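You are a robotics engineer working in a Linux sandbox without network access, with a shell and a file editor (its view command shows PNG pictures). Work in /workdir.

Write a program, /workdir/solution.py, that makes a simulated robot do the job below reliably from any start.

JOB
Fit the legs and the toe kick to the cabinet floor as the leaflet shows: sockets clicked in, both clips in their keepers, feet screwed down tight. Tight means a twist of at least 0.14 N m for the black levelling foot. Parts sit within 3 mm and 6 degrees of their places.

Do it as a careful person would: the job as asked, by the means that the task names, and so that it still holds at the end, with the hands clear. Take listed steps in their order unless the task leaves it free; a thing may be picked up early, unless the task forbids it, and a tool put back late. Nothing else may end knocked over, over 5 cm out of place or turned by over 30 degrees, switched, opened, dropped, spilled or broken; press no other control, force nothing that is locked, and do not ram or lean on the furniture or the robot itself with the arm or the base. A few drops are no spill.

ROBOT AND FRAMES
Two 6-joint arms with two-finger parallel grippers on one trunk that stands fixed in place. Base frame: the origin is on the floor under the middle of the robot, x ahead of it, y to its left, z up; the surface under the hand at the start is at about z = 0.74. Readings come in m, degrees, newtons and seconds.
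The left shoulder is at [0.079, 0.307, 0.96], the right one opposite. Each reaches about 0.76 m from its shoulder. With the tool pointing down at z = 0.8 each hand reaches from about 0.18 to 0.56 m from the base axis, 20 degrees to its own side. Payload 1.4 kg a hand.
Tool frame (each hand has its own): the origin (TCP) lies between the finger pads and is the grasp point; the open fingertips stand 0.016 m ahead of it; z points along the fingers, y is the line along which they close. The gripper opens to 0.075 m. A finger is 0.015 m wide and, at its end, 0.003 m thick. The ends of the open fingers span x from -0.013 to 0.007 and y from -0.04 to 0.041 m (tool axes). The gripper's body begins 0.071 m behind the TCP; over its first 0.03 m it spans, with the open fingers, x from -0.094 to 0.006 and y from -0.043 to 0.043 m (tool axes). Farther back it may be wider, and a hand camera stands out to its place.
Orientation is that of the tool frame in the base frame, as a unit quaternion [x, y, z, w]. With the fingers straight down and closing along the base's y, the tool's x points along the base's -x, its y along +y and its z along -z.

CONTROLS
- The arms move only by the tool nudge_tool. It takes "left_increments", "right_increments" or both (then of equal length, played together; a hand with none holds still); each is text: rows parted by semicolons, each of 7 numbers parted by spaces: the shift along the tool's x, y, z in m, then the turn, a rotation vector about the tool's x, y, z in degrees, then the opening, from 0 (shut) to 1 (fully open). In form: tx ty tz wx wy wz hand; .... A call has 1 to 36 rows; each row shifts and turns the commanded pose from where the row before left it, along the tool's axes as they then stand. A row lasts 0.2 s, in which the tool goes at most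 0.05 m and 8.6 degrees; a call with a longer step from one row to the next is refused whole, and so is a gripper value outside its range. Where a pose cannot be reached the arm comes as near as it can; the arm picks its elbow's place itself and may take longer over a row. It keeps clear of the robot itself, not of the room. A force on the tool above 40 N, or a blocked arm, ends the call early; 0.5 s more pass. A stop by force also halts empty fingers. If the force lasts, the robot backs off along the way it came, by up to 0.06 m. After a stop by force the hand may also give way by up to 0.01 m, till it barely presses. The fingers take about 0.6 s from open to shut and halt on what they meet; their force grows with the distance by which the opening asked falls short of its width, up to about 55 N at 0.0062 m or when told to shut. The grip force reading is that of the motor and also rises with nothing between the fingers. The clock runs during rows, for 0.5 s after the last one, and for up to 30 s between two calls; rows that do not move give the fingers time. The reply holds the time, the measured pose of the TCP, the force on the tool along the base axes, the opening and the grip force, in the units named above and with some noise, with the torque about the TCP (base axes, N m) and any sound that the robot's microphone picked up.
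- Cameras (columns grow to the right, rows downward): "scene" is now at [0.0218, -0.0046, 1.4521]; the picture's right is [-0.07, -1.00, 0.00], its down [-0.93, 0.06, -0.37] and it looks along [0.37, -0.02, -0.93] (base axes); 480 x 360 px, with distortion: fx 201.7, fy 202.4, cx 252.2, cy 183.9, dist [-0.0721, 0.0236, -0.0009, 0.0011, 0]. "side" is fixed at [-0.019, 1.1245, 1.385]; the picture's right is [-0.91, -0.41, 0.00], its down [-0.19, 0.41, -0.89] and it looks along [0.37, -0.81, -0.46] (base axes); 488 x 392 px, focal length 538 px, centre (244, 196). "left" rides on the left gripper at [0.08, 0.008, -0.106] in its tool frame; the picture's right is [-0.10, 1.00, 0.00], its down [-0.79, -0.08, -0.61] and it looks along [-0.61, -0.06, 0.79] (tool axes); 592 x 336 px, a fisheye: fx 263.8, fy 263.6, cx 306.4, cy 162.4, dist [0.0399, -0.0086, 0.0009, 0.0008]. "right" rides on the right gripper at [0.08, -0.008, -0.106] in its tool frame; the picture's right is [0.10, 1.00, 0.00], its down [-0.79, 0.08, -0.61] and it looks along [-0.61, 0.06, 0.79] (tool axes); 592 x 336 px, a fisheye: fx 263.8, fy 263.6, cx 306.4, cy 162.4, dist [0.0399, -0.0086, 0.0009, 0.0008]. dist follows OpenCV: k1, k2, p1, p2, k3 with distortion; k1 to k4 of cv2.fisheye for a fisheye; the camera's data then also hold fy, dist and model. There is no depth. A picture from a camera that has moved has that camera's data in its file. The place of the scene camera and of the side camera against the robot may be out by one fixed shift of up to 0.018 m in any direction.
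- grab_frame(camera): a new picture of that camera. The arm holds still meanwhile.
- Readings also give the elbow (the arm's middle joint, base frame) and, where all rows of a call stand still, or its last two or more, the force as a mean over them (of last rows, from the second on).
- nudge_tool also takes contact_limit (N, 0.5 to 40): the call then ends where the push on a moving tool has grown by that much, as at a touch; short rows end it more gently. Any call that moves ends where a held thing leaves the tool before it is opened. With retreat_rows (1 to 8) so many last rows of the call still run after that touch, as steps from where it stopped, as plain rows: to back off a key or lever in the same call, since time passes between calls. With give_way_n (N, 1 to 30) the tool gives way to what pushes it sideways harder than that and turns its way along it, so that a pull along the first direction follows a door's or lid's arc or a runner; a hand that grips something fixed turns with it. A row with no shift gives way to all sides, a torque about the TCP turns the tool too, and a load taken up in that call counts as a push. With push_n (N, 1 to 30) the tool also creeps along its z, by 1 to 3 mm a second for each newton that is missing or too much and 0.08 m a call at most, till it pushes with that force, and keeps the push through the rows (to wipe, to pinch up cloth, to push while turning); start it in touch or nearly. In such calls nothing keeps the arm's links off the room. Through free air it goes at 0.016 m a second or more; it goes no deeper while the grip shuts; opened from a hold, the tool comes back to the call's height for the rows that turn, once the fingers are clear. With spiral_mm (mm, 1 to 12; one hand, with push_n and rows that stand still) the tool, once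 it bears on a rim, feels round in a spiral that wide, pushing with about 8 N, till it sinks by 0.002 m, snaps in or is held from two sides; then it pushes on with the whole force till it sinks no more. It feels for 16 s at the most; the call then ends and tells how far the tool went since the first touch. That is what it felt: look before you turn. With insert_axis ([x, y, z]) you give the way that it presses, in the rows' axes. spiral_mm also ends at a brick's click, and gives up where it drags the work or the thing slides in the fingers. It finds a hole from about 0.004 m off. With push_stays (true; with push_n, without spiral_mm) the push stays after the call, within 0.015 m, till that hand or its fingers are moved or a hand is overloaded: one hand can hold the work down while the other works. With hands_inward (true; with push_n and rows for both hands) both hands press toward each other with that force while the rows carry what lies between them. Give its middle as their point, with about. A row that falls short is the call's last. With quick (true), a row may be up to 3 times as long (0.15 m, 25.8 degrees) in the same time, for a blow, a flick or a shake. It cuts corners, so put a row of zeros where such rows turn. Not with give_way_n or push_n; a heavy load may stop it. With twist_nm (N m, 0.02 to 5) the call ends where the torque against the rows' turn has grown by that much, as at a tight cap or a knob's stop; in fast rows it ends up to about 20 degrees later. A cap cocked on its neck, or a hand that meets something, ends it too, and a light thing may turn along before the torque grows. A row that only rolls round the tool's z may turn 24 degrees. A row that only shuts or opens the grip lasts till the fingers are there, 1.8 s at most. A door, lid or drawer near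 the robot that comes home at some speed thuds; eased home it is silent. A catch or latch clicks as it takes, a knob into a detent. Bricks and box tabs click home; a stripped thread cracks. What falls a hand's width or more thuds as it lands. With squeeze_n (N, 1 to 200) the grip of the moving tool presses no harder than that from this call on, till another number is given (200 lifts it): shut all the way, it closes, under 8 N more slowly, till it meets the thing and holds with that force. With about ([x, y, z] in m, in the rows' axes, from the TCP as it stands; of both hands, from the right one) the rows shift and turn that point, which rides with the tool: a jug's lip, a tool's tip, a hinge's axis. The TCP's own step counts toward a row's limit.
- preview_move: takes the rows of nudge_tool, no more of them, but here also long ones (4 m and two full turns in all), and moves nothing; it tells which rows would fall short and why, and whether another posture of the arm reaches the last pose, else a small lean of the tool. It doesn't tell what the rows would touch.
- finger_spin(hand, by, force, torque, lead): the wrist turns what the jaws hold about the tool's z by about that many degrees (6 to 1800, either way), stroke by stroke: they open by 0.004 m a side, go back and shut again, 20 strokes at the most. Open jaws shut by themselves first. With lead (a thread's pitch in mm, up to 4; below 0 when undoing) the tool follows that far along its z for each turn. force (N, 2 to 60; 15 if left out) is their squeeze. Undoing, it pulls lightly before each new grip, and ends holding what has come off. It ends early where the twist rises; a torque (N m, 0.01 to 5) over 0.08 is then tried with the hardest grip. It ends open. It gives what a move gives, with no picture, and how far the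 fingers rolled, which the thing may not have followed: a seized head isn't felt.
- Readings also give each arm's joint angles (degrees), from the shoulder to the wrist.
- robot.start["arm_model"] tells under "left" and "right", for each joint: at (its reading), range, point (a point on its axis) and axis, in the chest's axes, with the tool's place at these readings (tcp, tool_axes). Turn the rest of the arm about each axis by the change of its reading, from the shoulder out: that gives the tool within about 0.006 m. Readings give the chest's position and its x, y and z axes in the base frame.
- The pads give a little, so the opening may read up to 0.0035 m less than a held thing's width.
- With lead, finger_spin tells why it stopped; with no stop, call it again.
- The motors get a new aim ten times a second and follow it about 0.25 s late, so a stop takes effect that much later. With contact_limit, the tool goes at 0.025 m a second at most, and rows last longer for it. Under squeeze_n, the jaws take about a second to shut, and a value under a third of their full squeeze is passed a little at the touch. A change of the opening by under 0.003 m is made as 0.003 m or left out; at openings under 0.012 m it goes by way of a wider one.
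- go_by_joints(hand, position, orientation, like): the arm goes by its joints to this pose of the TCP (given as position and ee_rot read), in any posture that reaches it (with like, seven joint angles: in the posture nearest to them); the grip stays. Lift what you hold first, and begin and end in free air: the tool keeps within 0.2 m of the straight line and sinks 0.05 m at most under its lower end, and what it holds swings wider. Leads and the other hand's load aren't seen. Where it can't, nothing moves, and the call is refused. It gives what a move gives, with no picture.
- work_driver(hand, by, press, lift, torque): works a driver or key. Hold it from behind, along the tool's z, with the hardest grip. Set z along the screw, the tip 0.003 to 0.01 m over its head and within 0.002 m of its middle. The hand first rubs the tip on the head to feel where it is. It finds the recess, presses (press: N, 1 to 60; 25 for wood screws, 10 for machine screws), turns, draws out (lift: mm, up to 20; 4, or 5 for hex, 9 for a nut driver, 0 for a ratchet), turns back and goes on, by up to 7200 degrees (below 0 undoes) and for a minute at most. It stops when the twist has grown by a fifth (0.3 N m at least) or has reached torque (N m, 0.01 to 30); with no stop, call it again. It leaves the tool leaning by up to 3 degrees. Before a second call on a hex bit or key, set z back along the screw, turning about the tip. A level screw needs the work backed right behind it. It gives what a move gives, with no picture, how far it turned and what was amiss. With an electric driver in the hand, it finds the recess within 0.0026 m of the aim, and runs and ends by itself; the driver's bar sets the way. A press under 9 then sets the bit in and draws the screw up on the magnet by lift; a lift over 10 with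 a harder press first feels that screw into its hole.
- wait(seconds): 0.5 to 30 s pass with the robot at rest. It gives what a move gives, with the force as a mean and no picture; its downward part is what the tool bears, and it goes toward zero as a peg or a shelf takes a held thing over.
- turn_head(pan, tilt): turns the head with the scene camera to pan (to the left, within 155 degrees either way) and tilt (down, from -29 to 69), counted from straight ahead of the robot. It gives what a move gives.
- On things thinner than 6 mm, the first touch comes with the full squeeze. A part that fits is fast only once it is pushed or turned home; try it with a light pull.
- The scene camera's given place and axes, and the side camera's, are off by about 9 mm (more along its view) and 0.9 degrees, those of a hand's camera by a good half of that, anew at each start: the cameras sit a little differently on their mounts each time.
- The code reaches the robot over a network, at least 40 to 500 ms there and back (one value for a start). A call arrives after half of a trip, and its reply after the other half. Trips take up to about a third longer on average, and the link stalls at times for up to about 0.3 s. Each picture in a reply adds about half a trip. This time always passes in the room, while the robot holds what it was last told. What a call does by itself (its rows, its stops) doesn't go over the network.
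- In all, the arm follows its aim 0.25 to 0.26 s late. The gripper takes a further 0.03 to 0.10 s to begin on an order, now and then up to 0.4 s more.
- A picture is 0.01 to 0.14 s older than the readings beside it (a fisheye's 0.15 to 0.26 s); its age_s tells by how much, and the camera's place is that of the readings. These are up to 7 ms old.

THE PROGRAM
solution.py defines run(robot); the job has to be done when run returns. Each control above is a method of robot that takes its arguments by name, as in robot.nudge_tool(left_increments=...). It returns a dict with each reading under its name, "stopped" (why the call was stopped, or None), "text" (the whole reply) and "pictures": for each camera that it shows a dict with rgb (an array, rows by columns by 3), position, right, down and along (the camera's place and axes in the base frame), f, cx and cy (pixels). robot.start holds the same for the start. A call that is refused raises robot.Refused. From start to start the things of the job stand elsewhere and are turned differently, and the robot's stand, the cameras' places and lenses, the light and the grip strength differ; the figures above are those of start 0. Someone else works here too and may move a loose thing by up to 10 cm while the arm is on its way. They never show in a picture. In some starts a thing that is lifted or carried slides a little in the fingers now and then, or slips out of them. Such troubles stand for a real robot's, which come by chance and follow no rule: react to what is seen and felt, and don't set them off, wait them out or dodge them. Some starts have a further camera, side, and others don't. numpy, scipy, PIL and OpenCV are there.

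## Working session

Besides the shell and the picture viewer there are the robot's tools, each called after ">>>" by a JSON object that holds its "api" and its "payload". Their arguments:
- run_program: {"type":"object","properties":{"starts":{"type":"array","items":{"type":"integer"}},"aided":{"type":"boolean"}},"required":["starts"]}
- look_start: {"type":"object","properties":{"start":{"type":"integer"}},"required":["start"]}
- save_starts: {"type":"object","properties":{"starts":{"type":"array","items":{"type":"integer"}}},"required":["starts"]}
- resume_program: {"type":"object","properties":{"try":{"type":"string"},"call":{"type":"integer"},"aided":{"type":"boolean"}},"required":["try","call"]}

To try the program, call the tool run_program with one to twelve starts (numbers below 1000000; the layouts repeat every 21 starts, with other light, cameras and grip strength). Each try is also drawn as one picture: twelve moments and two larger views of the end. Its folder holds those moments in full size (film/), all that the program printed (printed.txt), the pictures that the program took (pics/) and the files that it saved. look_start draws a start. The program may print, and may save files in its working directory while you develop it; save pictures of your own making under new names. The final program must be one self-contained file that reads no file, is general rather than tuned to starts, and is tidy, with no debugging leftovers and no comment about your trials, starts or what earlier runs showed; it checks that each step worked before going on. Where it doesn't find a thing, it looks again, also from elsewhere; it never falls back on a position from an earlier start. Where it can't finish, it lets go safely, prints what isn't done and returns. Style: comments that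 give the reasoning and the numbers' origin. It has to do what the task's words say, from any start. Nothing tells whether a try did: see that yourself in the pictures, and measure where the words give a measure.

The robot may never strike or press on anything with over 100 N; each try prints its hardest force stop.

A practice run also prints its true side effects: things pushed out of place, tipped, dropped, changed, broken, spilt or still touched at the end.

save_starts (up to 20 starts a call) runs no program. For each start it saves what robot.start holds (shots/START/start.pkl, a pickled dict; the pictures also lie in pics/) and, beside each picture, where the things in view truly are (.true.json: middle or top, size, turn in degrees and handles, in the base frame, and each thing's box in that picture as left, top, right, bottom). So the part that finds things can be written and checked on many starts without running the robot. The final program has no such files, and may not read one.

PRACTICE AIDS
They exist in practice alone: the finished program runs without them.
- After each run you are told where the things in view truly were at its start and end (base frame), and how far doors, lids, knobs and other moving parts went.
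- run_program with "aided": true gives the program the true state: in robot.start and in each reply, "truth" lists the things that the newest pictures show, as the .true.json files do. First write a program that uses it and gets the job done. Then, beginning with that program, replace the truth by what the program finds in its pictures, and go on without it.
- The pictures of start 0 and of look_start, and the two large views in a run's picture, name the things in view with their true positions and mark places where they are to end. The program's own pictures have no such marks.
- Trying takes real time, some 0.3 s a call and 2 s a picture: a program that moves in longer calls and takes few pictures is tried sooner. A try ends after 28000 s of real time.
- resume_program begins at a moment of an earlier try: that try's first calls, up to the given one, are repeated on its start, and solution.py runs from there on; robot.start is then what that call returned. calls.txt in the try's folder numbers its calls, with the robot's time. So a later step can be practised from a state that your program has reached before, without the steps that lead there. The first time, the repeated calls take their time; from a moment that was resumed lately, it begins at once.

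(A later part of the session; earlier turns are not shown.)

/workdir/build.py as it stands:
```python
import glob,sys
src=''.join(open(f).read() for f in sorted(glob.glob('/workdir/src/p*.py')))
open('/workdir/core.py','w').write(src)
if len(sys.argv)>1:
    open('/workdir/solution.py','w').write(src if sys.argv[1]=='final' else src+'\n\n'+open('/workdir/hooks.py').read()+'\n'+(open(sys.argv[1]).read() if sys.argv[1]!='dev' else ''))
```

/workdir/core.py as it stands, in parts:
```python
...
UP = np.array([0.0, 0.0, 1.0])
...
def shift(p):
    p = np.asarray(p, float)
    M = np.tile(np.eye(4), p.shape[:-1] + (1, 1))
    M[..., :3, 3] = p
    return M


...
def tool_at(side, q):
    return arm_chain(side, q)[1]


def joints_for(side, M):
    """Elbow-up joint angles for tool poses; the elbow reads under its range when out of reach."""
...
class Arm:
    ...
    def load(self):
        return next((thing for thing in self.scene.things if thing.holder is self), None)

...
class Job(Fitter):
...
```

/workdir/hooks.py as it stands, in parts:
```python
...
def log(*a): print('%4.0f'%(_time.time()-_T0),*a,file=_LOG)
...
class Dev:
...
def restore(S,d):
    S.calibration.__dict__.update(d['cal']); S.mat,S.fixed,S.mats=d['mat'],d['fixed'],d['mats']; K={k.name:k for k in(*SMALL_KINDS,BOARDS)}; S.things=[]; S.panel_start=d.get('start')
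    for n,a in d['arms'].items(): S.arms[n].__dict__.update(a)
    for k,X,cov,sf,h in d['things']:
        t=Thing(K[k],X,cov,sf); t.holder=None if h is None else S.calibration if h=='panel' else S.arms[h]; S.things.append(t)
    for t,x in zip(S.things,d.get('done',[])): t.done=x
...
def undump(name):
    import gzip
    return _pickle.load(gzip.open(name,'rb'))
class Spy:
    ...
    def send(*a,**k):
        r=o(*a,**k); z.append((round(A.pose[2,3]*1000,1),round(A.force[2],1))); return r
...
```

```bash
cd /workdir && F='s/  */ /g; s/\[ /[/g; s/ \]/]/g'; grep -E "TROUBLE|STEP|plan |== |call [0-9]+ nudge" runs/039_start21/log.txt | sed "$F" | cut -c1-230 | head -70
```

```text
 112 == survey panel err [-1.6 0.9 -0.2] 0.4 15 [] toe kick [1 0 1] y1 t0/0 d0.42; socket [2 2 -2] y0 t1/0 d0.32; leg [1 2 2] y35 t0/0 d0.29; socket [2 1 1] y-0 t1/0 d0.32; leg [-3 2 2] y-2 t0/0 d0.36; clip [1 3 -2] y0 t0/0 d0.24;
 112 plan foot [692 61 755] left c11.5 g31 w0.0 lean52 room3 roll-21 -> lean52 room28 roll9 [580 160 740] STAGE 0.1s
 112 plan foot [692 61 755] left c11.5 g31 w0.0 lean52 room3 roll-21 -> lean52 room28 roll9 [580 160 740] STAGE 0.1s
 119 !! TROUBLE there is no way to put the foot aside call 46 pic 14 attempt prepare gather put_aside approach plan plan_aside cheapest
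 124 == STEP socket [602. 53.] call 49 t134 cpu28
 125 plan socket [482 -333 757] right c15.4 g9 w0.0 lean1 room16 roll3 -> lean0 room14 roll100 [480 -60 769] STAGE 0.5s
 132 plan socket [522 -518 756] right c16.7 g50 w0.3 lean15 room10 roll-14 -> lean15 room17 roll14 [480 -60 769] STAGE 0.4s
 139 plan socket [353 -386 756] right c16.3 g11 w0.0 lean16 room24 roll-73 -> lean15 room13 roll-75 [480 -60 769] STAGE 0.4s
 145 plan socket [352 -386 757] right c15.3 g11 w0.0 lean16 room25 roll-73 -> lean15 room13 roll-75 [480 -60 769] STAGE 0.7s
 163 plan socket [481 -59 772] left c10.7 g14 w0.0 lean38 room23 roll-8 -> lean37 room14 roll15 [602 54 758] final 0.1s
 172 plan socket [480 -60 775] left c9.7 g14 w0.0 lean38 room23 roll-7 -> lean37 room14 roll15 [602 53 758] final 0.1s
 261 call 136 nudge_tool {} heard: snap
 266 == result socket True [0.3 -1.6 1.5] [0.2 0. -0.3] TRUE [0.2 -0. 0.5] y-0 t0
 266 == STEP socket [582. -206.] call 141 t318 cpu40
 266 plan socket [480 -334 759] right c3.9 g12 w0.0 lean23 room29 roll2 -> lean22 room13 roll-16 [582 -206 758] final 0.0s
 275 plan socket [482 -334 758] right c3.0 g12 w0.0 lean23 room30 roll3 -> lean22 room13 roll-16 [582 -206 758] final 0.1s
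 297 call 162 nudge_tool {} heard: snap
 303 == result socket True [0.1 0.2 0.5] [-0.1 -0.1 0.1] TRUE [0. 0.5 0.5] y1 t0
 303 == STEP socket [478. 63.] call 167 t369 cpu43
 303 plan socket [522 -518 756] right c6.7 g52 w0.3 lean30 room23 roll-13 -> lean30 room10 roll44 [478 63 757] final 0.4s
 309 plan socket [522 -519 757] right c5.7 g52 w0.3 lean30 room23 roll-14 -> lean30 room10 roll44 [478 63 757] final 0.0s
 311 !! TROUBLE the fingers closed to 0.000 m on the socket call 174 pic 33 attempt step fit_socket bring carry_out grasp close_on
 319 == STEP socket [477. 63.] call 180 t397 cpu46
 319 plan socket [458 -590 757] right c5.3 g13 w0.0 lean1 room11 roll-92 -> lean30 room11 roll-46 [477 63 757] final 0.1s
 323 plan socket [458 -592 758] right c4.5 g13 w0.0 lean1 room10 roll-91 -> lean30 room11 roll-46 [477 63 757] final 0.0s
 372 call 215 nudge_tool {} heard: snap
 377 == result socket True [0.3 -3.2 1.6] [4.2 0.1 -0.1] TRUE [0.2 -0.3 0.5] y-0 t0
 377 == STEP socket [457. -195.] call 220 t478 cpu51
 377 plan SCOOP socket [782 -345 755] right c22.5 w37 lean60 [-4.7 78.1 55. -8. -7.8 -96.2] [-68. 16.5 -0.]
 383 plan SCOOP socket [788 -342 754] right c21.6 w36 lean60 [-1.3 80.3 50. -3.3 -19.2 -103.4] [-73.5 31.6 -0.]
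 383 == draw_nearer call 223
 397 == done draw_nearer [512.3 -69.1 757.5] [-0. -0. -94.5] panel err [0.3 1.9 -0.5] -0.5
 398 plan socket [771 -360 755] right c18.3 g152 w3.0 lean58 room5 roll-49 -> lean52 room19 roll-99 [340 -400 751] STAGE 0.3s
 403 plan SCOOP socket [782 -363 756] right c22.5 w47 lean60 [-2.6 78.6 52.7 -4.4 -19.5 -103.4] [-63.5 29.5 -0.]
 407 plan socket [776 -360 754] right c19.0 g152 w3.0 lean58 room3 roll-49 -> lean52 room19 roll-99 [340 -400 751] STAGE 0.3s
 411 plan SCOOP socket [786 -363 757] right c22.5 w49 lean60 [-5.9 79. 52.2 -5.9 -8.2 -96.4] [-67.6 18.1 -0.]
 413 call 244 nudge_tool {} stopped in row 13 (right hand): the force on the tool passed its limit at 40 N (the readings are from after the stop); the commanded pose is now the measured one
 413 !! TROUBLE the right arm was stopped on its way: stopped in row 13 (right hand): the force on the tool passed its limit at 40 N (the readings are from after the stop); the commanded pose is now the measured one call 244 pic 4
 416 == STEP socket [457. -195.] call 246 t543 cpu57
 417 plan SCOOP socket [786 -363 757] right c22.5 w49 lean60 [-5.9 79. 52.1 -5.8 -8.2 -96.3] [-67.6 18.1 -0.]
 421 plan socket [776 -363 754] right c19.6 g152 w3.0 lean58 room2 roll-49 -> lean52 room19 roll-99 [340 -400 751] STAGE 0.3s
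 426 plan SCOOP socket [793 -361 758] right c21.6 w49 lean60 [-5.7 81.2 47.2 -3.1 -8.2 -96.3] [-77.4 20.4 -0.]
 427 call 253 nudge_tool {} stopped in row 7 (right hand): the force on the tool passed its limit at 40 N (the readings are from after the stop); the commanded pose is now the measured one
 427 !! TROUBLE the right arm was stopped on its way: stopped in row 7 (right hand): the force on the tool passed its limit at 40 N (the readings are from after the stop); the commanded pose is now the measured one call 253 pic 48
 429 call 254 nudge_tool {} right hand out of reach, approached as far as the arm can: row 22 (row 22: joint 4 at its end (1 is at the shoulder); short by 0.019 m and 2.0 degrees)
 429 !! TROUBLE the right arm was stopped on its way: out of reach call 254 pic 48 attempt recover look_round overview park travel follow
 437 == STEP socket [457. -195.] call 259 t578 cpu62
 437 plan socket [774 -361 753] right c19.2 g152 w3.0 lean58 room3 roll-49 -> lean52 room18 roll-100 [340 -400 751] STAGE 0.4s
 442 plan SCOOP socket [784 -360 755] right c23.3 w53 lean55 [-5.9 80.9 43.6 5.7 -7.6 -96.9] [-67.7 17.8 -0.]
 446 plan socket [775 -363 754] right c20.0 g152 w3.0 lean58 room2 roll-49 -> lean52 room19 roll-99 [340 -400 751] STAGE 0.3s
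 450 plan SCOOP socket [784 -360 756] right c22.5 w49 lean60 [-5.6 78.5 53.3 -6.5 -8.2 -96.3] [-67.7 17.8 -0.]
 451 call 269 nudge_tool {} stopped in row 7 (right hand): the force on the tool passed its limit at 40 N (the readings are from after the stop); the commanded pose is now the measured one
 451 !! TROUBLE the right arm was stopped on its way: stopped in row 7 (right hand): the force on the tool passed its limit at 40 N (the readings are from after the stop); the commanded pose is now the measured one call 269 pic 53
 454 == STEP socket [456. -195.] call 271 t609 cpu65
 454 plan SCOOP socket [784 -360 756] right c22.5 w49 lean60 [-5.6 78.5 53.2 -6.5 -8.2 -96.3] [-67.7 17.8 -0.]
 457 plan socket [775 -364 754] right c19.9 g152 w3.0 lean58 room2 roll-49 -> lean52 room21 roll-87 [360 -440 751] STAGE 0.4s
 462 plan SCOOP socket [789 -361 757] right c21.6 w47 lean60 [-2.5 80.9 47.7 -1.6 -19.5 -103.4] [-72.6 33.6 -0.]
 464 call 278 nudge_tool {} stopped in row 8 (right hand): the force on the tool passed its limit at 47 N (the readings are from after the stop); the commanded pose is now the measured one
 464 !! TROUBLE the right arm was stopped on its way: stopped in row 8 (right hand): the force on the tool passed its limit at 47 N (the readings are from after the stop); the commanded pose is now the measured one call 278 pic 56
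 467 == STEP socket [456. -195.] call 280 t636 cpu68
 467 plan SCOOP socket [789 -361 757] right c21.6 w47 lean60 [-2.5 80.9 47.7 -1.6 -19.5 -103.4] [-72.6 33.6 -0.]
 472 plan socket [776 -363 754] right c19.8 g152 w3.0 lean58 room2 roll-49 -> lean52 room21 roll-87 [360 -440 751] STAGE 0.4s
 475 plan SCOOP socket [785 -363 757] right c22.5 w49 lean60 [-5.9 78.7 52.6 -6.1 -8.2 -96.3] [-67.6 18. -0.]
 478 plan SCOOP socket [775 -363 754] right c24.1 w53 lean55 [-6.2 78.1 49.9 2.3 -7.6 -96.9] [-57.9 15.6 -0.]
 480 plan socket [776 -364 756] right c20.0 g152 w3.0 lean58 room2 roll-49 -> lean52 room21 roll-87 [360 -440 751] STAGE 0.4s
 484 plan SCOOP socket [785 -359 757] right c22.5 w49 lean60 [-5.6 78.8 52.5 -6. -8.2 -96.3] [-67.7 17.8 -0.]
 487 plan socket [775 -363 754] right c19.7 g152 w3.0 lean58 room2 roll-49 -> lean52 room21 roll-87 [360 -440 751] STAGE 0.4s
 491 plan SCOOP socket [787 -359 757] right c22.5 w49 lean60 [-5.6 79.1 51.6 -5.5 -8.2 -96.3] [-67.7 17.7 -0.]
 493 !! TROUBLE no good view of a socket call 304 pic 65 attempt step fit_socket bring approach
 496 == STEP socket [456. -195.] call 306 t693 cpu72
```

View /workdir/runs/039_start21/film.png

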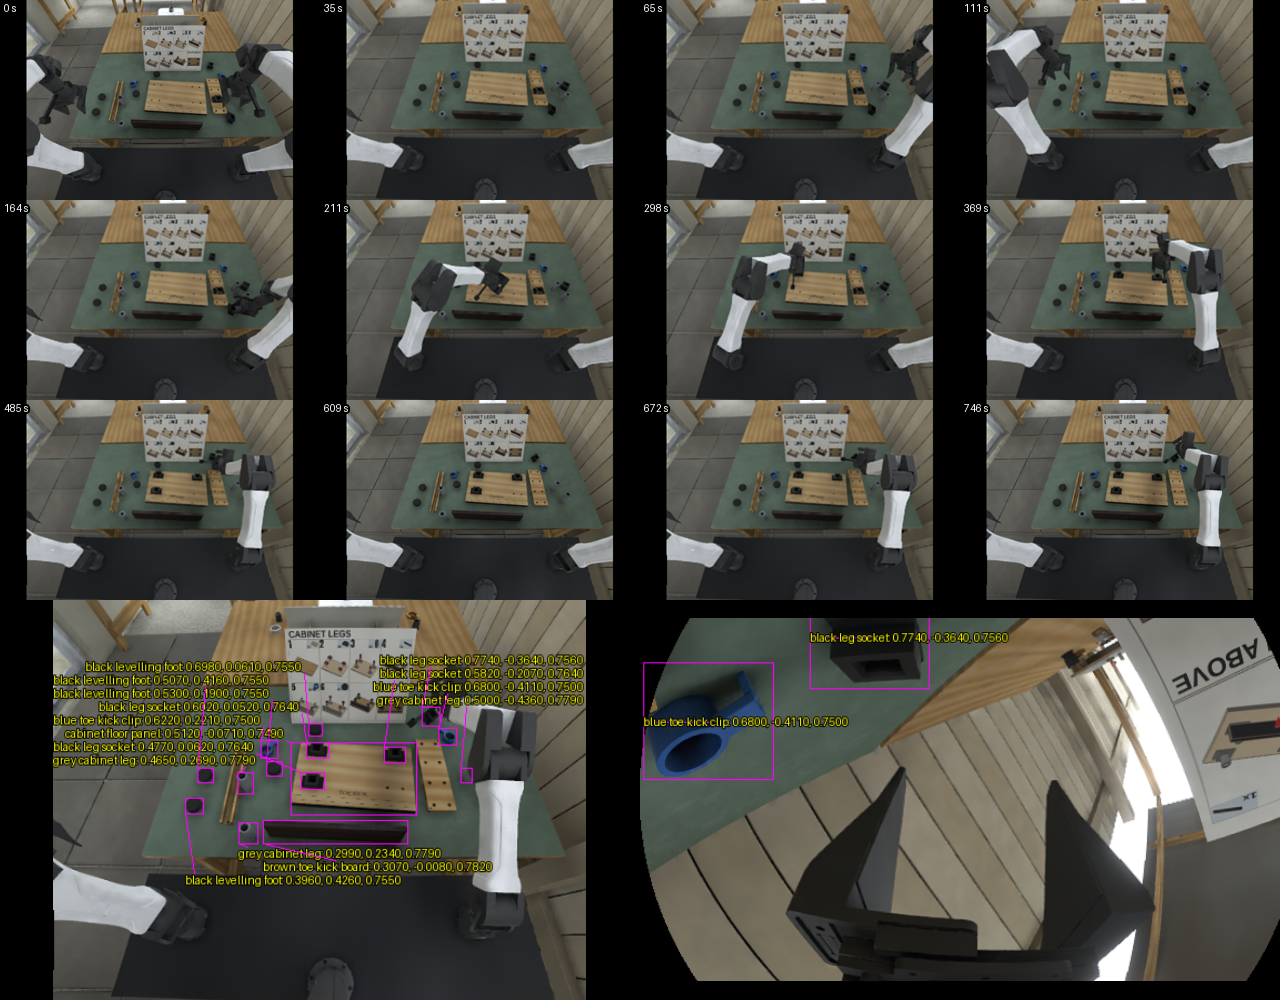

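```bash
cd /workdir && F='s/  */ /g; s/\[ /[/g; s/ \]/]/g'; for s in 36 37; do sed -n '/STEP toe kick/,$p' runs/039_start$s/log.txt | grep -E "TROUBLE|STEP|plan |== |check_board|>> watch|call [0-9]+ nudge" | sed "$F" | cut -c1-150 | head -64; echo; done
```

```text
 552 == STEP toe kick [357. 26.] call 351 t695 cpu84
 552 plan toe kick [269 43 783] left c1.9 g164 w0.0 lean0 room26 roll-43 -> lean0 room24 roll-49 [357 26 758] final 0.0s
 560 plan toe kick [268 43 783] left c1.0 g164 w0.0 lean0 room26 roll-42 -> lean0 room24 roll-48 [356 26 758] final 0.0s
 567 >> watch 63 q0.83 [1.8 -2.6 26.1] [-0.3 0. 0.1] TRUE [2.1 -0.3 26.5] y0 t0
 570 >> watch 64 q0.81 [1.3 -0. 7.7] [-0.3 -0.7 0.5] TRUE [0.9 2.6 8.5] y1 t1
 598 >> check_board [0.4 -0. -0.1] [-0.1 0.1 0.] TRUE [0.1 1.5 -0.5] y0 t0
 598 == result toe kick True [0.4 -0. -0.1] [-0.1 0.1 0.] TRUE [0.1 1.5 -0.5] y0 t0
 598 == STEP clip [421. 152.] call 388 t763 cpu93
 598 plan clip [449 522 751] left c3.2 g288 w0.0 lean8 room20 roll7 -> lean7 room29 roll16 [421 152 780] final 0.0s
 601 plan clip [451 524 750] left c2.3 g288 w0.0 lean8 room20 roll7 -> lean7 room29 roll16 [421 152 780] final 0.1s
 610 >> watch 69 q0.81 [0.2 -3.8 91.8] [0.3 0. -0.8] TRUE [0.2 -4.9 92.] y-1 t0
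 613 >> watch 70 q0.73 [-0.1 0.1 69.9] [0.2 0. 1.7] TRUE [-0.1 -1. 69.] y2 t1
 633 == result clip True [-1.1 -0.5 1.1] [0. 1.7 0.1] TRUE [-1.1 -1.1 0.] y0 t0
 633 == STEP toe kick [357. 26.] call 412 t813 cpu95
 643 >> check_board [-46.9 -0.6 0.2] [-0.5 -0. 0.1] TRUE [0. 1.5 -0.5] y0 t0
 644 plan toe kick [366 72 800] left c1.9 g164 w0.0 lean1 room28 roll-53 -> lean0 room24 roll-48 [357 26 758] final 0.0s
 648 plan toe kick [363 26 799] left c1.4 g164 w0.0 lean0 room24 roll-48 -> lean0 room24 roll-48 [357 26 758] final 0.0s
 653 plan toe kick [363 26 799] left c1.0 g164 w0.0 lean0 room24 roll-48 -> lean0 room24 roll-48 [357 26 758] final 0.0s
 664 >> watch 76 q0.87 [-7.1 -2.3 30.5] [0. 1.5 -0.1] TRUE [-5.9 0.1 31.5] y0 t2
 672 >> watch 77 q0.77 [-0.8 -1.6 7.5] [-0.4 0.3 0.] TRUE [-2. 1.4 7.5] y0 t2
 697 >> check_board [1.8 2.5 0.] [-0.3 -0. 0.4] TRUE [-1.2 4.5 -0.5] y0 t0
 697 plan toe kick [366 24 800] left c2.0 g164 w0.0 lean0 room23 roll-48 -> lean0 room24 roll-48 [357 26 758] final 0.0s
 703 plan toe kick [366 26 800] left c1.1 g164 w0.0 lean0 room24 roll-49 -> lean0 room24 roll-49 [357 26 758] final 0.0s
 710 >> watch 81 q0.70 [-3. 2.1 3.] [-0.3 0.4 0.3] TRUE [-1.2 4.5 3.5] y0 t0
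 715 >> watch 82 q0.82 [1. 1. 5.9] [0. -0.4 -0.2] TRUE [0.9 3.6 7.5] y0 t1
 736 >> check_board [-55.4 -0.6 -0.1] [-0.4 0. 0.1] TRUE [-1. 1.5 -0.5] y0 t0
 736 plan toe kick [367 81 800] left c1.9 g164 w0.0 lean0 room29 roll-54 -> lean0 room24 roll-48 [357 26 758] final 0.0s
 741 plan toe kick [362 26 799] left c1.5 g164 w0.0 lean0 room24 roll-48 -> lean0 room24 roll-48 [357 26 758] final 0.0s
 747 plan toe kick [363 26 799] left c1.0 g164 w0.0 lean0 room24 roll-48 -> lean0 room24 roll-48 [357 26 758] final 0.0s
 756 >> watch 87 q0.84 [1. 0.7 27.2] [0.1 -0.1 -0.1] TRUE [0.9 3.6 29.5] y0 t0
 761 >> watch 88 q0.77 [-0. -0.7 7.6] [-0.1 0. -0.1] TRUE [-0.1 2.5 9.5] y0 t0
 786 >> check_board [-55.5 0.6 -0.1] [-0.2 -0. 0.2] TRUE [-1.1 2.5 -0.5] y0 t0
 786 plan toe kick [368 81 800] left c1.9 g164 w0.0 lean0 room29 roll-54 -> lean0 room24 roll-48 [357 26 758] final 0.1s
 792 plan toe kick [364 31 800] left c1.5 g164 w0.0 lean0 room24 roll-49 -> lean0 room24 roll-48 [357 26 758] final 0.0s
 797 plan toe kick [364 26 799] left c1.1 g164 w0.0 lean0 room24 roll-48 -> lean0 room24 roll-48 [357 26 758] final 0.0s
 807 >> watch 93 q0.79 [-1.3 0.8 29.7] [0.1 -0.1 -0.1] TRUE [-1.1 3.5 30.5] y0 t0
 811 >> watch 94 q0.80 [0.6 -0.2 7.4] [-0.1 0.2 -0.] TRUE [0.9 2.6 8.5] y0 t0
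 839 >> check_board [-52.6 0.1 -0.1] [-0.4 0. 0.1] TRUE [-0.1 2.5 -0.5] y0 t0
 839 plan toe kick [367 78 800] left c1.9 g164 w0.0 lean0 room29 roll-54 -> lean0 room24 roll-48 [357 26 758] final 0.0s
 844 plan toe kick [363 26 799] left c1.5 g164 w0.0 lean0 room24 roll-48 -> lean0 room24 roll-48 [357 26 758] final 0.0s
 849 plan toe kick [363 26 799] left c1.0 g164 w0.0 lean0 room24 roll-48 -> lean0 room24 roll-48 [357 26 758] final 0.0s
 858 >> watch 100 q0.81 [-1. 11.4 25.5] [7.3 -0.1 -0.] TRUE [-1. 2.5 22.5] y0 t0
 862 >> watch 101 q0.80 [2.4 1.5 9.1] [0.8 -0.7 0.7] TRUE [2.3 -2.3 6.5] y1 t7
 887 >> check_board [-0.4 -11.2 -0.6] [0.2 0.1 0.5] TRUE [-0.1 -9.5 -0.5] y0 t0
 887 plan toe kick [352 27 800] left c2.0 g164 w0.0 lean0 room25 roll-47 -> lean0 room24 roll-48 [357 26 758] final 0.0s
 892 plan toe kick [352 27 800] left c1.1 g164 w0.0 lean0 room25 roll-47 -> lean0 room24 roll-48 [357 26 758] final 0.0s
 899 >> watch 106 q0.77 [-3.1 -11.3 4.8] [0.5 0.2 0.3] TRUE [-0.1 -9.5 4.5] y0 t0
 904 >> watch 107 q0.80 [1.5 1.2 4.7] [-0.2 -0.2 0.1] TRUE [1.9 3.7 5.5] y0 t1
 927 >> check_board [3.2 0. 0.1] [-0.4 -0. -0.2] TRUE [-0. 2.5 -0.5] y0 t0
 927 plan toe kick [363 23 800] left c2.0 g164 w0.0 lean1 room23 roll-48 -> lean0 room24 roll-48 [357 28 758] final 0.0s
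 932 plan toe kick [364 28 799] left c1.1 g164 w0.0 lean0 room24 roll-49 -> lean0 room24 roll-48 [357 28 758] final 0.0s
 940 >> watch 111 q0.81 [-3.3 1. 3.9] [-0.1 0.3 -0.4] TRUE [0.9 3.6 5.5] y0 t0
 942 >> watch 112 q0.82 [-3.3 0.8 4.2] [-0.1 0.2 -0.5] TRUE [0.9 3.6 5.5] y0 t0
 968 >> check_board [3.6 1.8 -0.1] [-0.2 -0. 0.6] TRUE [0.9 3.6 -0.5] y0 t0
 968 !! TROUBLE the toe kick does not come to stand in its place call 669 pic 114 attempt step fit_board
 978 == STEP toe kick [357. 27.] call 674 t1251 cpu171
 978 plan toe kick [365 24 800] left c2.0 g164 w0.0 lean0 room23 roll-48 -> lean0 room24 roll-48 [357 27 758] final 0.0s
 984 plan toe kick [365 24 800] left c1.1 g164 w0.0 lean0 room24 roll-48 -> lean0 room24 roll-48 [357 27 758] final 0.0s
 990 >> watch 118 q0.84 [-0.6 1.5 5.] [-0.4 0.4 0.2] TRUE [0.6 4.6 4.5] y0 t0
 992 >> watch 119 q0.80 [-0.7 1.5 5.7] [-0.5 0.5 0.2] TRUE [0.6 4.6 4.5] y0 t0
1015 >> check_board [-61.5 2.1 -0.1] [-0.3 0. 0.5] TRUE [-1.4 4.5 -0.5] y1 t0
1016 !! TROUBLE there is no way to put the clip aside call 703 pic 121 attempt step fit_board place_board bring put_aside approach plan plan_aside che
1021 == STEP toe kick [357. 27.] call 705 t1312 cpu181
1021 !! TROUBLE there is no way to put the clip aside call 705 pic 122 attempt step fit_board place_board bring put_aside approach plan plan_aside che

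 786 == STEP toe kick [363. -76.] call 559 t1230 cpu90
 786 plan toe kick [277 82 783] right c2.1 g184 w0.0 lean0 room16 roll35 -> lean0 room27 roll55 [363 -76 758] final 0.0s
 796 plan toe kick [276 85 783] right c1.2 g184 w0.0 lean0 room16 roll34 -> lean0 room27 roll55 [363 -76 758] final 0.0s
 807 >> watch 104 q0.90 [-4.3 -0.7 27.3] [0.4 0.8 -0.6] TRUE [-3.6 0.8 27.5] y-1 t1
 812 >> watch 105 q0.90 [0.2 -1.1 6.8] [-0.3 0.4 -0.3] TRUE [0.5 1.5 7.5] y-1 t1
 830 >> check_board [-0.2 -1.2 1.2] [-0.2 -0.1 -0.2] TRUE [0.5 1.5 -0.5] y-1 t0
 830 plan toe kick [368 -75 802] right c2.0 g184 w0.0 lean0 room27 roll55 -> lean0 room27 roll55 [363 -76 758] final 0.0s
 836 plan toe kick [368 -76 801] right c1.1 g184 w0.0 lean0 room27 roll55 -> lean0 room27 roll55 [363 -76 758] final 0.0s
 843 >> watch 109 q0.90 [-4.7 -2.8 7.4] [0.3 1. -0.2] TRUE [-2.7 -0.3 7.5] y-1 t1
 847 >> watch 110 q0.91 [0.4 0.3 4.1] [0.2 0. 0.1] TRUE [0.5 1.5 5.5] y0 t0
 863 >> check_board [0.9 -1.7 0.8] [-0.2 -0.1 -0.1] TRUE [0.3 0.5 -0.5] y-1 t0
 863 plan toe kick [367 -77 801] right c2.0 g184 w0.0 lean0 room27 roll55 -> lean0 room27 roll55 [363 -76 758] final 0.0s
 869 plan toe kick [368 -76 801] right c1.0 g184 w0.0 lean0 room27 roll55 -> lean0 room27 roll55 [363 -76 758] final 0.0s
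 877 >> watch 114 q0.92 [-2.1 -2.8 5.2] [0.2 0.7 0.1] TRUE [-1.7 -0.4 5.5] y-1 t1
 883 >> watch 115 q0.91 [-1.3 2.2 5.4] [0.1 0. 0.] TRUE [-2.4 3.7 6.5] y0 t0
 905 >> check_board [-1.7 1.8 0.7] [0. -0.1 -0.3] TRUE [-1.4 3.6 -0.5] y-1 t0
 905 plan toe kick [371 -74 801] right c2.0 g184 w0.0 lean0 room26 roll55 -> lean0 room27 roll55 [363 -77 758] final 0.0s
 911 plan toe kick [370 -74 801] right c1.0 g184 w0.0 lean0 room26 roll55 -> lean0 room27 roll55 [363 -77 758] final 0.0s
 918 >> watch 119 q0.88 [-5.9 1.1 6.1] [0.2 0.4 -0.2] TRUE [-3.4 3.8 5.5] y-1 t0
 925 >> watch 120 q0.89 [0.6 -1.7 3.5] [-0. -0. 0.4] TRUE [0.3 0.5 3.5] y0 t0
 947 >> check_board [0.1 1.8 0.9] [-0.1 -0.1 0.2] TRUE [0.6 3.5 -0.5] y0 t0
 947 plan toe kick [371 -76 801] right c2.0 g184 w0.0 lean0 room26 roll55 -> lean0 room27 roll55 [362 -77 758] final 0.0s
 952 plan toe kick [371 -76 801] right c1.1 g184 w0.0 lean0 room27 roll56 -> lean0 room27 roll55 [362 -77 758] final 0.0s
 960 >> watch 124 q0.88 [-3.3 3. 6.4] [0.4 0.6 0.3] TRUE [-1.4 4.6 5.5] y0 t0
 965 >> watch 125 q0.88 [0.8 -1.6 5.] [0. 0. 0.3] TRUE [0.2 -0.5 5.5] y0 t0
 986 >> check_board [-0.1 0.6 0.6] [0. -0.1 0.3] TRUE [0.5 2.5 -0.5] y0 t0
 986 plan toe kick [369 -76 801] right c2.0 g184 w0.0 lean0 room27 roll55 -> lean0 room27 roll55 [361 -77 758] final 0.1s
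 992 plan toe kick [369 -76 801] right c1.1 g184 w0.0 lean0 room27 roll55 -> lean0 room27 roll55 [361 -77 758] final 0.0s
1000 >> watch 129 q0.88 [-3.6 1. 6.8] [0.4 0.4 0.1] TRUE [-2.4 3.7 6.5] y0 t1
1005 >> watch 130 q0.89 [0.8 -1.4 3.6] [0.3 -0.1 -0.] TRUE [0.3 0.5 4.5] y0 t0
1029 >> check_board [1. -3.5 1.] [-0.2 -0.1 0.] TRUE [1.1 -1.6 -0.5] y0 t0
1029 plan toe kick [366 -77 801] right c2.0 g184 w0.0 lean0 room27 roll55 -> lean0 room27 roll55 [363 -76 758] final 0.0s
1035 plan toe kick [366 -75 799] right c1.1 g184 w0.0 lean0 room27 roll55 -> lean0 room27 roll55 [363 -76 758] final 0.0s
1043 >> watch 134 q0.90 [-4.6 -3.6 6.4] [0.3 0.1 0.3] TRUE [-0.9 -1.4 7.5] y0 t1
1047 >> watch 135 q0.89 [-0.1 1.1 5.6] [-0.1 0.3 0.1] TRUE [2.5 3.3 7.5] y0 t0
1068 >> check_board [3. 1.8 0.6] [0. -0. -0.] TRUE [2.5 3.3 -0.5] y-1 t0
1068 plan toe kick [371 -79 801] right c2.0 g184 w0.0 lean0 room27 roll56 -> lean0 room27 roll55 [362 -75 758] final 0.0s
1073 plan toe kick [371 -79 801] right c1.1 g184 w0.0 lean0 room27 roll56 -> lean0 room27 roll55 [362 -75 758] final 0.0s
1081 >> watch 139 q0.92 [1. 2.6 6.] [0.5 0.3 0.1] TRUE [1.6 4.4 6.5] y-1 t0
1085 >> watch 140 q0.93 [-2.3 0.2 6.] [-0.1 0.1 0.] TRUE [-3.6 1.8 7.5] y0 t0
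1108 >> check_board [-4. -1.8 0.9] [-0.2 -0.1 0.2] TRUE [-3.7 0.8 -0.5] y0 t0
1108 !! TROUBLE the toe kick does not come to stand in its place call 826 pic 142 attempt step fit_board
1110 == STEP toe kick [363. -76.] call 828 t1726 cpu143
1111 plan toe kick [367 -72 801] right c2.0 g184 w0.0 lean0 room26 roll55 -> lean0 room27 roll55 [363 -76 758] final 0.0s
1117 plan toe kick [368 -72 801] right c1.1 g184 w0.0 lean0 room27 roll55 -> lean0 room27 roll55 [363 -77 758] final 0.0s
1126 >> watch 145 q0.84 [-6. 1.2 8.5] [0.7 0.4 -0.1] TRUE [-6.5 3. 8.5] y-1 t0
1130 >> watch 146 q0.86 [-0.5 0.6 3.3] [-0.1 0.1 0.] TRUE [-1.5 2.6 3.5] y0 t1
1150 >> check_board [-1.1 -0.5 1.2] [-0.5 -0.2 -0.2] TRUE [-0.6 2.5 -0.5] y-1 t0
1150 == result toe kick True [-1.1 -0.5 1.2] [-0.5 -0.2 -0.2] TRUE [-0.6 2.5 -0.5] y-1 t0
1150 == STEP clip [428. -202.] call 862 t1788 cpu150
1150 plan clip [443 -470 751] right c3.2 g288 w0.0 lean8 room24 roll63 -> lean7 room29 roll-9 [428 -202 780] final 0.0s
1154 plan clip [444 -471 749] right c2.4 g288 w0.0 lean8 room24 roll63 -> lean7 room29 roll-8 [428 -202 780] final 0.1s
1165 >> watch 150 q0.79 [-1.8 -3.5 97.6] [0.9 0.5 0.3] TRUE [-1.5 -4.6 97.] y0 t1
1169 >> watch 151 q0.73 [0. 0.5 68.5] [1.9 0.9 -1.9] TRUE [-0.2 -0.7 69.] y-2 t1
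1188 == result clip True [0.3 -1.1 2.3] [0.1 -0.8 -1.9] TRUE [-0.2 -0.7 0.] y-2 t0
1188 == STEP toe kick [363. -77.] call 889 t1846 cpu152
1196 >> check_board [-1.2 -0.6 1.3] [-0.5 -0.2 -0.2] TRUE [-0.5 2.5 -0.5] y-1 t0
1196 == result toe kick True [-1.2 -0.6 1.3] [-0.5 -0.2 -0.2] TRUE [-0.5 2.5 -0.5] y-1 t0
1196 == STEP clip [407. 57.] call 895 t1857 cpu156
1197 plan clip [649 282 750] left c11.3 g387 w0.2 lean30 room7 roll-14 -> lean30 room25 roll-13 [480 180 740] STAGE 0.6s
1205 plan clip [652 283 750] left c10.8 g387 w0.2 lean30 room6 roll-15 -> lean30 room25 roll-13 [480 180 740] STAGE 0.7s
1214 >> watch 156 q0.75 [-113.8 82.5 -10.9] [0.6 0.4 -49.6] TRUE [-123.4 86.1 -10.] y-50 t0
1222 plan clip [476 186 749] left c3.3 g288 w0.0 lean8 room22 roll-27 -> lean7 room24 roll38 [408 57 780] final 0.0s
1225 plan clip [474 187 751] left c2.7 g288 w0.0 lean8 room22 roll-27 -> lean7 room24 roll38 [408 57 780] final 0.0s
```

```bash
cd /workdir && F='s/  */ /g; s/\[ /[/g; s/ \]/]/g'; for s in 37 36; do sed -n '/STEP toe kick/,$p' runs/039_start$s/log.txt | grep -A3 -E ">> watch|check_board" | grep -E "check_board|>> watch|settle|lower" | sed "$F" | cut -c1-170 | head -48; echo; done; sed -n '/def scanned/,/^    def \|^def /p' src/p3_vision.py
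```

```text
 807 >> watch 104 q0.90 [-4.3 -0.7 27.3] [0.4 0.8 -0.6] TRUE [-3.6 0.8 27.5] y-1 t1
 810 settle 2 [0.9 0.4 0.5] [-0.3 -0.4 0.3]
 812 >> watch 105 q0.90 [0.2 -1.1 6.8] [-0.3 0.4 -0.3] TRUE [0.5 1.5 7.5] y-1 t1
 813 settle 1 [-0.2 -0.3 -0.3] [0.1 -0. 0.1]
 820 >> lower 830.0:-2.4 828.1:-1.7 826.6:-2.9 824.7:-1.9 824.5:3.2 824.1:7.2 [0.2 -0.7 -1.6] [0. -0. -0.3]
 830 >> check_board [-0.2 -1.2 1.2] [-0.2 -0.1 -0.2] TRUE [0.5 1.5 -0.5] y-1 t0
 843 >> watch 109 q0.90 [-4.7 -2.8 7.4] [0.3 1. -0.2] TRUE [-2.7 -0.3 7.5] y-1 t1
 845 settle 2 [0. 0.5 0.6] [0.1 0.1 -0.]
 847 >> watch 110 q0.91 [0.4 0.3 4.1] [0.2 0. 0.1] TRUE [0.5 1.5 5.5] y0 t0
 848 settle 1 [-0.2 -0.3 -0.9] [-0. 0.1 -0.1]
 853 >> lower 830.0:-2.6 828.3:-3.0 827.3:-2.6 825.7:-0.8 825.2:4.2 [0.3 -1. -1.6] [-0.2 -0.1 -0.1]
 863 >> check_board [0.9 -1.7 0.8] [-0.2 -0.1 -0.1] TRUE [0.3 0.5 -0.5] y-1 t0
 877 >> watch 114 q0.92 [-2.1 -2.8 5.2] [0.2 0.7 0.1] TRUE [-1.7 -0.4 5.5] y-1 t1
 880 settle 3 [-1.5 -1. -1.1] [0.2 0.3 -0.1]
 883 >> watch 115 q0.91 [-1.3 2.2 5.4] [0.1 0. 0.] TRUE [-2.4 3.7 6.5] y0 t0
 889 settle 5 [-0.6 0.4 0.5] [-0.1 0.2 0.5]
 894 >> lower 831.2:-1.9 829.0:-2.1 826.9:-0.4 826.1:1.9 825.9:6.1 [-0.2 1.9 -2.] [0.1 0.2 -0.4]
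 905 >> check_board [-1.7 1.8 0.7] [0. -0.1 -0.3] TRUE [-1.4 3.6 -0.5] y-1 t0
 918 >> watch 119 q0.88 [-5.9 1.1 6.1] [0.2 0.4 -0.2] TRUE [-3.4 3.8 5.5] y-1 t0
 923 settle 3 [1.4 0.3 1.1] [0.1 -0. -0.1]
 925 >> watch 120 q0.89 [0.6 -1.7 3.5] [-0. -0. 0.4] TRUE [0.3 0.5 3.5] y0 t0
 931 settle 5 [-3.3 -1.2 -2.4] [-0.3 0.5 -0.1]
 937 >> lower 830.1:-3.1 829.2:-2.3 827.1:-2.8 825.7:-2.7 824.3:0.5 823.9:4.8 [-0.1 1.8 -1.4] [0.3 0.3 0.1]
 947 >> check_board [0.1 1.8 0.9] [-0.1 -0.1 0.2] TRUE [0.6 3.5 -0.5] y0 t0
 960 >> watch 124 q0.88 [-3.3 3. 6.4] [0.4 0.6 0.3] TRUE [-1.4 4.6 5.5] y0 t0
 963 settle 2 [0.5 0.7 -0.4] [-0. 0. -0.1]
 965 >> watch 125 q0.88 [0.8 -1.6 5.] [0. 0. 0.3] TRUE [0.2 -0.5 5.5] y0 t0
 970 settle 5 [-2.1 -0.1 -0.9] [-0.2 0.4 -0.1]
 975 >> lower 831.2:-1.4 828.7:-1.4 827.3:-1.8 826.5:1.5 826.3:6.4 [0.2 0.4 -1.] [0.3 0.1 0.2]
 986 >> check_board [-0.1 0.6 0.6] [0. -0.1 0.3] TRUE [0.5 2.5 -0.5] y0 t0
1000 >> watch 129 q0.88 [-3.6 1. 6.8] [0.4 0.4 0.1] TRUE [-2.4 3.7 6.5] y0 t1
1004 settle 3 [0.4 0.2 0.7] [0.1 0.1 -0.1]
1005 >> watch 130 q0.89 [0.8 -1.4 3.6] [0.3 -0.1 -0.] TRUE [0.3 0.5 4.5] y0 t0
1012 settle 5 [2.4 1.4 1.] [0.2 -0. -0.]
1017 >> lower 831.4:-3.5 829.4:-1.2 827.2:-2.5 826.4:3.9 826.0:7.4 [1. -2.9 -2.2] [-0. 0.1 -0.2]
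1029 >> check_board [1. -3.5 1.] [-0.2 -0.1 0.] TRUE [1.1 -1.6 -0.5] y0 t0
1043 >> watch 134 q0.90 [-4.6 -3.6 6.4] [0.3 0.1 0.3] TRUE [-0.9 -1.4 7.5] y0 t1
1045 settle 2 [-0.7 -0.4 -0.8] [-0.3 -0.1 -0.1]
1047 >> watch 135 q0.89 [-0.1 1.1 5.6] [-0.1 0.3 0.1] TRUE [2.5 3.3 7.5] y0 t0
1052 settle 5 [0.4 1.7 0.8] [0.3 -0.2 -0.1]
1058 >> lower 828.3:-3.0 827.8:-2.0 826.0:-2.9 824.4:-2.0 823.0:-0.2 822.5:6.6 [0.7 0.8 -2.4] [-0.2 0. -0.]
1068 >> check_board [3. 1.8 0.6] [0. -0. -0.] TRUE [2.5 3.3 -0.5] y-1 t0
1081 >> watch 139 q0.92 [1. 2.6 6.] [0.5 0.3 0.1] TRUE [1.6 4.4 6.5] y-1 t0
1083 settle 2 [-0.3 -0.7 -1.1] [-0. -0.1 -0.]
1085 >> watch 140 q0.93 [-2.3 0.2 6.] [-0.1 0.1 0.] TRUE [-3.6 1.8 7.5] y0 t0
1092 settle 5 [0.7 -1.4 0.2] [0.1 0.2 -0.2]
1097 >> lower 830.3:-2.6 828.0:-2.2 826.2:-0.9 825.8:3.8 825.6:8.5 [-2.7 -1.2 -1.9] [0.1 0.1 0.]
1108 >> check_board [-4. -1.8 0.9] [-0.2 -0.1 0.2] TRUE [-3.7 0.8 -0.5] y0 t0

 567 >> watch 63 q0.83 [1.8 -2.6 26.1] [-0.3 0. 0.1] TRUE [2.1 -0.3 26.5] y0 t0
 568 settle 1 [0. 1.1 -0.3] [0.5 -0.4 -0.3]
 570 >> watch 64 q0.81 [1.3 -0. 7.7] [-0.3 -0.7 0.5] TRUE [0.9 2.6 8.5] y1 t1
 576 settle 5 [-0.2 0.8 -1.2] [0.1 0.2 -0.1]
 582 >> lower 830.7:-2.7 829.5:-2.2 826.8:-3.3 825.8:-1.9 825.0:3.4 824.6:6.1 [-0.5 0.3 -1.3] [0.3 0. 0.1]
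 598 >> check_board [0.4 -0. -0.1] [-0.1 0.1 0.] TRUE [0.1 1.5 -0.5] y0 t0
 610 >> watch 69 q0.81 [0.2 -3.8 91.8] [0.3 0. -0.8] TRUE [0.2 -4.9 92.] y-1 t0
 611 settle 1 [-0.2 1.1 -0.5] [0.4 -0.3 -0.7]
 613 >> watch 70 q0.73 [-0.1 0.1 69.9] [0.2 0. 1.7] TRUE [-0.1 -1. 69.] y2 t1
 614 settle 1 [-0.2 -0.4 -0.3] [-0.1 0.1 -0.1]
 643 >> check_board [-46.9 -0.6 0.2] [-0.5 -0. 0.1] TRUE [0. 1.5 -0.5] y0 t0
 664 >> watch 76 q0.87 [-7.1 -2.3 30.5] [0. 1.5 -0.1] TRUE [-5.9 0.1 31.5] y0 t2
 669 settle 3 [0.9 -0.9 0.6] [-0.2 -0.2 0.2]
 672 >> watch 77 q0.77 [-0.8 -1.6 7.5] [-0.4 0.3 0.] TRUE [-2. 1.4 7.5] y0 t2
 678 settle 5 [-0.8 0.2 -0.9] [0.1 0.1 -0.1]
 685 >> lower 828.3:-1.5 827.4:-0.1 826.1:1.9 824.4:0.5 823.4:4.6 823.0:10.9 [-1.7 0.8 -1.7] [0.2 0.4 -0.1]
 697 >> check_board [1.8 2.5 0.] [-0.3 -0. 0.4] TRUE [-1.2 4.5 -0.5] y0 t0
 710 >> watch 81 q0.70 [-3. 2.1 3.] [-0.3 0.4 0.3] TRUE [-1.2 4.5 3.5] y0 t0
 713 settle 2 [-0.9 0.8 -1.] [0.3 -0. 0.1]
 715 >> watch 82 q0.82 [1. 1. 5.9] [0. -0.4 -0.2] TRUE [0.9 3.6 7.5] y0 t1
 716 settle 1 [0.3 -0.1 0.1] [0. 0. -0.1]
 723 >> lower 829.4:-2.1 826.5:-1.8 824.7:-1.9 824.0:2.8 823.6:4.6 823.0:6.9 [-2.2 -1.1 -2.7] [0. 0.5 -0.]
 736 >> check_board [-55.4 -0.6 -0.1] [-0.4 0. 0.1] TRUE [-1. 1.5 -0.5] y0 t0
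 756 >> watch 87 q0.84 [1. 0.7 27.2] [0.1 -0.1 -0.1] TRUE [0.9 3.6 29.5] y0 t0
 759 settle 2 [0.6 -0.3 0.1] [-0.1 -0.2 0.]
 761 >> watch 88 q0.77 [-0. -0.7 7.6] [-0.1 0. -0.1] TRUE [-0.1 2.5 9.5] y0 t0
 766 settle 5 [0. -0.8 0.7] [-0.2 0.1 0.2]
 772 >> lower 828.1:-1.9 827.0:-2.4 824.7:-1.5 823.9:-1.0 823.4:4.6 823.0:7.9 [-1. -0.5 -2.8] [0.1 0.3 -0.4]
 786 >> check_board [-55.5 0.6 -0.1] [-0.2 -0. 0.2] TRUE [-1.1 2.5 -0.5] y0 t0
 807 >> watch 93 q0.79 [-1.3 0.8 29.7] [0.1 -0.1 -0.1] TRUE [-1.1 3.5 30.5] y0 t0
 810 settle 2 [-0.1 1. 0.6] [-0.1 -0.1 -0.]
 811 >> watch 94 q0.80 [0.6 -0.2 7.4] [-0.1 0.2 -0.] TRUE [0.9 2.6 8.5] y0 t0
 817 settle 5 [1.2 0. -0.3] [-0. 0. 0.1]
 823 >> lower 827.9:-1.5 825.5:-2.2 823.8:-1.0 822.7:2.6 822.2:6.8 [-1.2 -0.8 -1.7] [0.2 0.3 -0.2]
 839 >> check_board [-52.6 0.1 -0.1] [-0.4 0. 0.1] TRUE [-0.1 2.5 -0.5] y0 t0
 858 >> watch 100 q0.81 [-1. 11.4 25.5] [7.3 -0.1 -0.] TRUE [-1. 2.5 22.5] y0 t0
 860 settle 1 [0.6 1.5 -1.4] [0.4 -0.2 -0.6]
 862 >> watch 101 q0.80 [2.4 1.5 9.1] [0.8 -0.7 0.7] TRUE [2.3 -2.3 6.5] y1 t7
 866 settle 3 [0.4 -0.3 1.3] [-0. -0.2 -0.1]
 871 >> lower 833.2:0.3 832.5:3.4 832.1:5.8 831.5:7.1 831.2:10.9 [-0.5 0. 1.3] [0.1 0.1 0.1]
 887 >> check_board [-0.4 -11.2 -0.6] [0.2 0.1 0.5] TRUE [-0.1 -9.5 -0.5] y0 t0
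 899 >> watch 106 q0.77 [-3.1 -11.3 4.8] [0.5 0.2 0.3] TRUE [-0.1 -9.5 4.5] y0 t0
 902 settle 2 [-0.6 1.1 0.2] [0.1 -0.3 -0.]
 904 >> watch 107 q0.80 [1.5 1.2 4.7] [-0.2 -0.2 0.1] TRUE [1.9 3.7 5.5] y0 t1
 908 settle 3 [0. -0. -0.4] [0. 0.1 0.1]
 914 >> lower 832.0:-3.4 830.0:-3.4 828.9:-2.9 826.8:-2.0 826.3:-0.3 826.2:6.9 [-1.3 0.6 -1.9] [0.4 0.1 -0.3]
 927 >> check_board [3.2 0. 0.1] [-0.4 -0. -0.2] TRUE [-0. 2.5 -0.5] y0 t0
 940 >> watch 111 q0.81 [-3.3 1. 3.9] [-0.1 0.3 -0.4] TRUE [0.9 3.6 5.5] y0 t0

    def scanned(self, changes):
        """This fit, or a better one after one of some changes to its pose: those that move too
        little of the outline for the search to notice. It has to gain some edge points."""
        def gain(change):
            outline = Outline(self.view, self.shape, self.X @ change, self.others, self.clear)
            if len(outline.uv) < 10:
                return -np.inf
            offset, strength = outline.snap(self.view, self.shape, 1.75)
            return outline.weight @ (strength * np.exp(-0.5 * (offset / 0.8) ** 2) - 0.4)

        if not len(changes):
            return self
        best = max(changes, key=gain)
        if gain(best) < gain(LEVEL) + 1:
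            return self
        fit = Fit(self.view, self.shape, self.X @ best, self.cov / 4, self.others, self.clear)
        fit.cov = self.cov
        return fit if fit.quality > self.quality - 0.03 else self

    def narrowed(self):
```

```bash
cd /workdir && sed -n '/def settle/,/def anchor/p' src_031/p6_arm.py; cat e6.py | head -50; for r in 031 039; do cat runs/${r}_*/log.txt | grep " settle " | sed 's/[][]/ /g' | awk '{n[$3]++; e=sqrt($4*$4+$5*$5); if(e>2)b[$3]++} END{for(k in n) printf "%s:%d(%d bad) ",k,n[k],b[k]; print ""}'; done; grep -n "call\b" runs/039_start37/log.txt | sed -n '/picture 10[3-6] /p'
```

```text
    def settle(self, goal, point=PAD, within=0.001, degrees=1.0, tries=6):
        """Friction leaves the tool millimetres from its aim: move the aim until it is there."""
        for _ in range(tries):
            off = self.off(goal, point)
            if norm(off[:2]) < within and abs(off[2]) < 0.0015 and np.degrees(norm(off[3:])) < degrees:
                return True
            if self.send([self.nudged(off, point)], rest=1)["short"]:
                break
        return False

    def anchor(self, pose):
@guarded
def run(robot):
    S=resumed(robot,'028_start8',417)
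    for t in S.things: t.done=t.holder is S.calibration
    S.work()
    for arm in S.arms.values(): arm.park()
True:396(177 bad) False:272(176 bad) 
0:9(0 bad) 1:208(5 bad) 2:205(4 bad) 3:82(5 bad) 4:30(2 bad) 5:31(5 bad) 
579: 792 picture 103 right call 563
588: 807 picture 104 right call 574
593: 812 picture 105 right call 578
599: 824 picture 106 right call 590
```

```bash
cd /workdir && cat >> hooks.py <<'E'
def at_picture(robot,run,n,call):
    pics=_pickle.load(open(f'/workdir/shots/{_ST%21}/start.pkl','rb'))['pictures']; robot.start=dict(robot.start,pictures=pics)
    S=Job(robot); d=undump(f'/workdir/runs/{run}/v%03d.gz'%n)['state']; s=undump(f'/workdir/runs/{run}/survey.gz'); d['mat'],d['fixed']=s['mat'],s['fixed']
    restore(S,d); Dev.scene=S; Dev.calls=call; Dev.resumed=True; return S
E
cat > e9.py <<'E'
@guarded
def run(robot):
    np.set_printoptions(precision=2)
    S=at_picture(robot,'039_start37',105,578); A=S.arms['right']
    A.send([shift(0.025*UP)@A.aim],rest=3)
    q0=joints_for(A.side,A.aim)
    def rd(): return joints_for(A.side,A.read_pose)
    step=np.array([0.08,0.08,0.08,0.25,0.25,0.25])
    ks=list(range(1,9))+list(range(7,-9,-1))+list(range(-7,3))
    for k in ks:
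        A.send([tool_at(A.side,q0+k*step)],rest=1); a=rd()
        s=''
        if k%4==0: A.send([],rest=5); s=str((rd()-a)/step)
        log('>>',k,(a-q0)/step,s)
E
python3 build.py e9.py
```

```text
(no output)
```

>>> {"api": "resume_program", "payload": {"try": "039_start37", "call": 578, "aided": true}}

```text
start 37: the program ran to its end; ended at 1333 s after 43 calls; force stops 0; side effects: plinth kick is still touched; picture: runs/040_start37/film.png
truly, at the start (base frame, m): cabinet floor panel middle [0.462, -0.073, 0.749], turned -85.0 degrees; grey cabinet leg middle [0.366, 0.399, 0.779], turned 158.0 degrees; grey cabinet leg middle [0.306, 0.393, 0.779], turned -170.0 degrees; grey cabinet leg middle [0.265, -0.397, 0.779], turned -120.0 degrees; grey cabinet leg middle [0.341, -0.466, 0.779], turned -137.0 degrees; blue toe kick clip middle [0.651, 0.279, 0.75], turned -124.0 degrees; blue toe kick clip middle [0.442, -0.477, 0.75], turned -47.0 degrees; brown toe kick board middle [0.275, 0.079, 0.782], turned -84.0 degrees; black leg socket middle [0.342, -0.395, 0.756], turned -178.0 degrees; black levelling foot middle [0.454, 0.456, 0.755], turned -144.0 degrees; black leg socket middle [0.263, -0.242, 0.756], turned -74.0 degrees; black levelling foot middle [0.357, 0.256, 0.755], turned 10.0 degrees; black leg socket middle [0.559, -0.526, 0.756], turned 69.0 degrees; black levelling foot middle [0.564, 0.228, 0.755], turned 79.0 degrees; black leg socket middle [0.739, -0.431, 0.756], turned 51.0 degrees; black levelling foot middle [0.655, 0.373, 0.755], turned -60.0 degrees
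truly, at the end (base frame, m): cabinet floor panel middle [0.462, -0.073, 0.749], turned -85.0 degrees; grey cabinet leg middle [0.407, 0.053, 0.803], turned 94.0 degrees; grey cabinet leg middle [0.532, 0.063, 0.803], turned -176.0 degrees; grey cabinet leg middle [0.428, -0.206, 0.803], turned -84.0 degrees; grey cabinet leg middle [0.552, -0.196, 0.803], turned -86.0 degrees; blue toe kick clip middle [0.651, 0.279, 0.75], turned -124.0 degrees; blue toe kick clip middle [0.442, -0.477, 0.75], turned -47.0 degrees; brown toe kick board middle [0.366, -0.081, 0.831], turned -87.0 degrees; black leg socket middle [0.552, -0.196, 0.764], turned -86.0 degrees; black levelling foot middle [0.454, 0.456, 0.755], turned -144.0 degrees; black leg socket middle [0.532, 0.063, 0.764], turned -86.0 degrees; black levelling foot middle [0.357, 0.256, 0.755], turned 10.0 degrees; black leg socket middle [0.428, -0.206, 0.764], turned -86.0 degrees; black levelling foot middle [0.564, 0.228, 0.755], turned 79.0 degrees; black leg socket middle [0.407, 0.053, 0.764], turned -86.0 degrees; black levelling foot middle [0.655, 0.373, 0.755], turned -60.0 degrees
```

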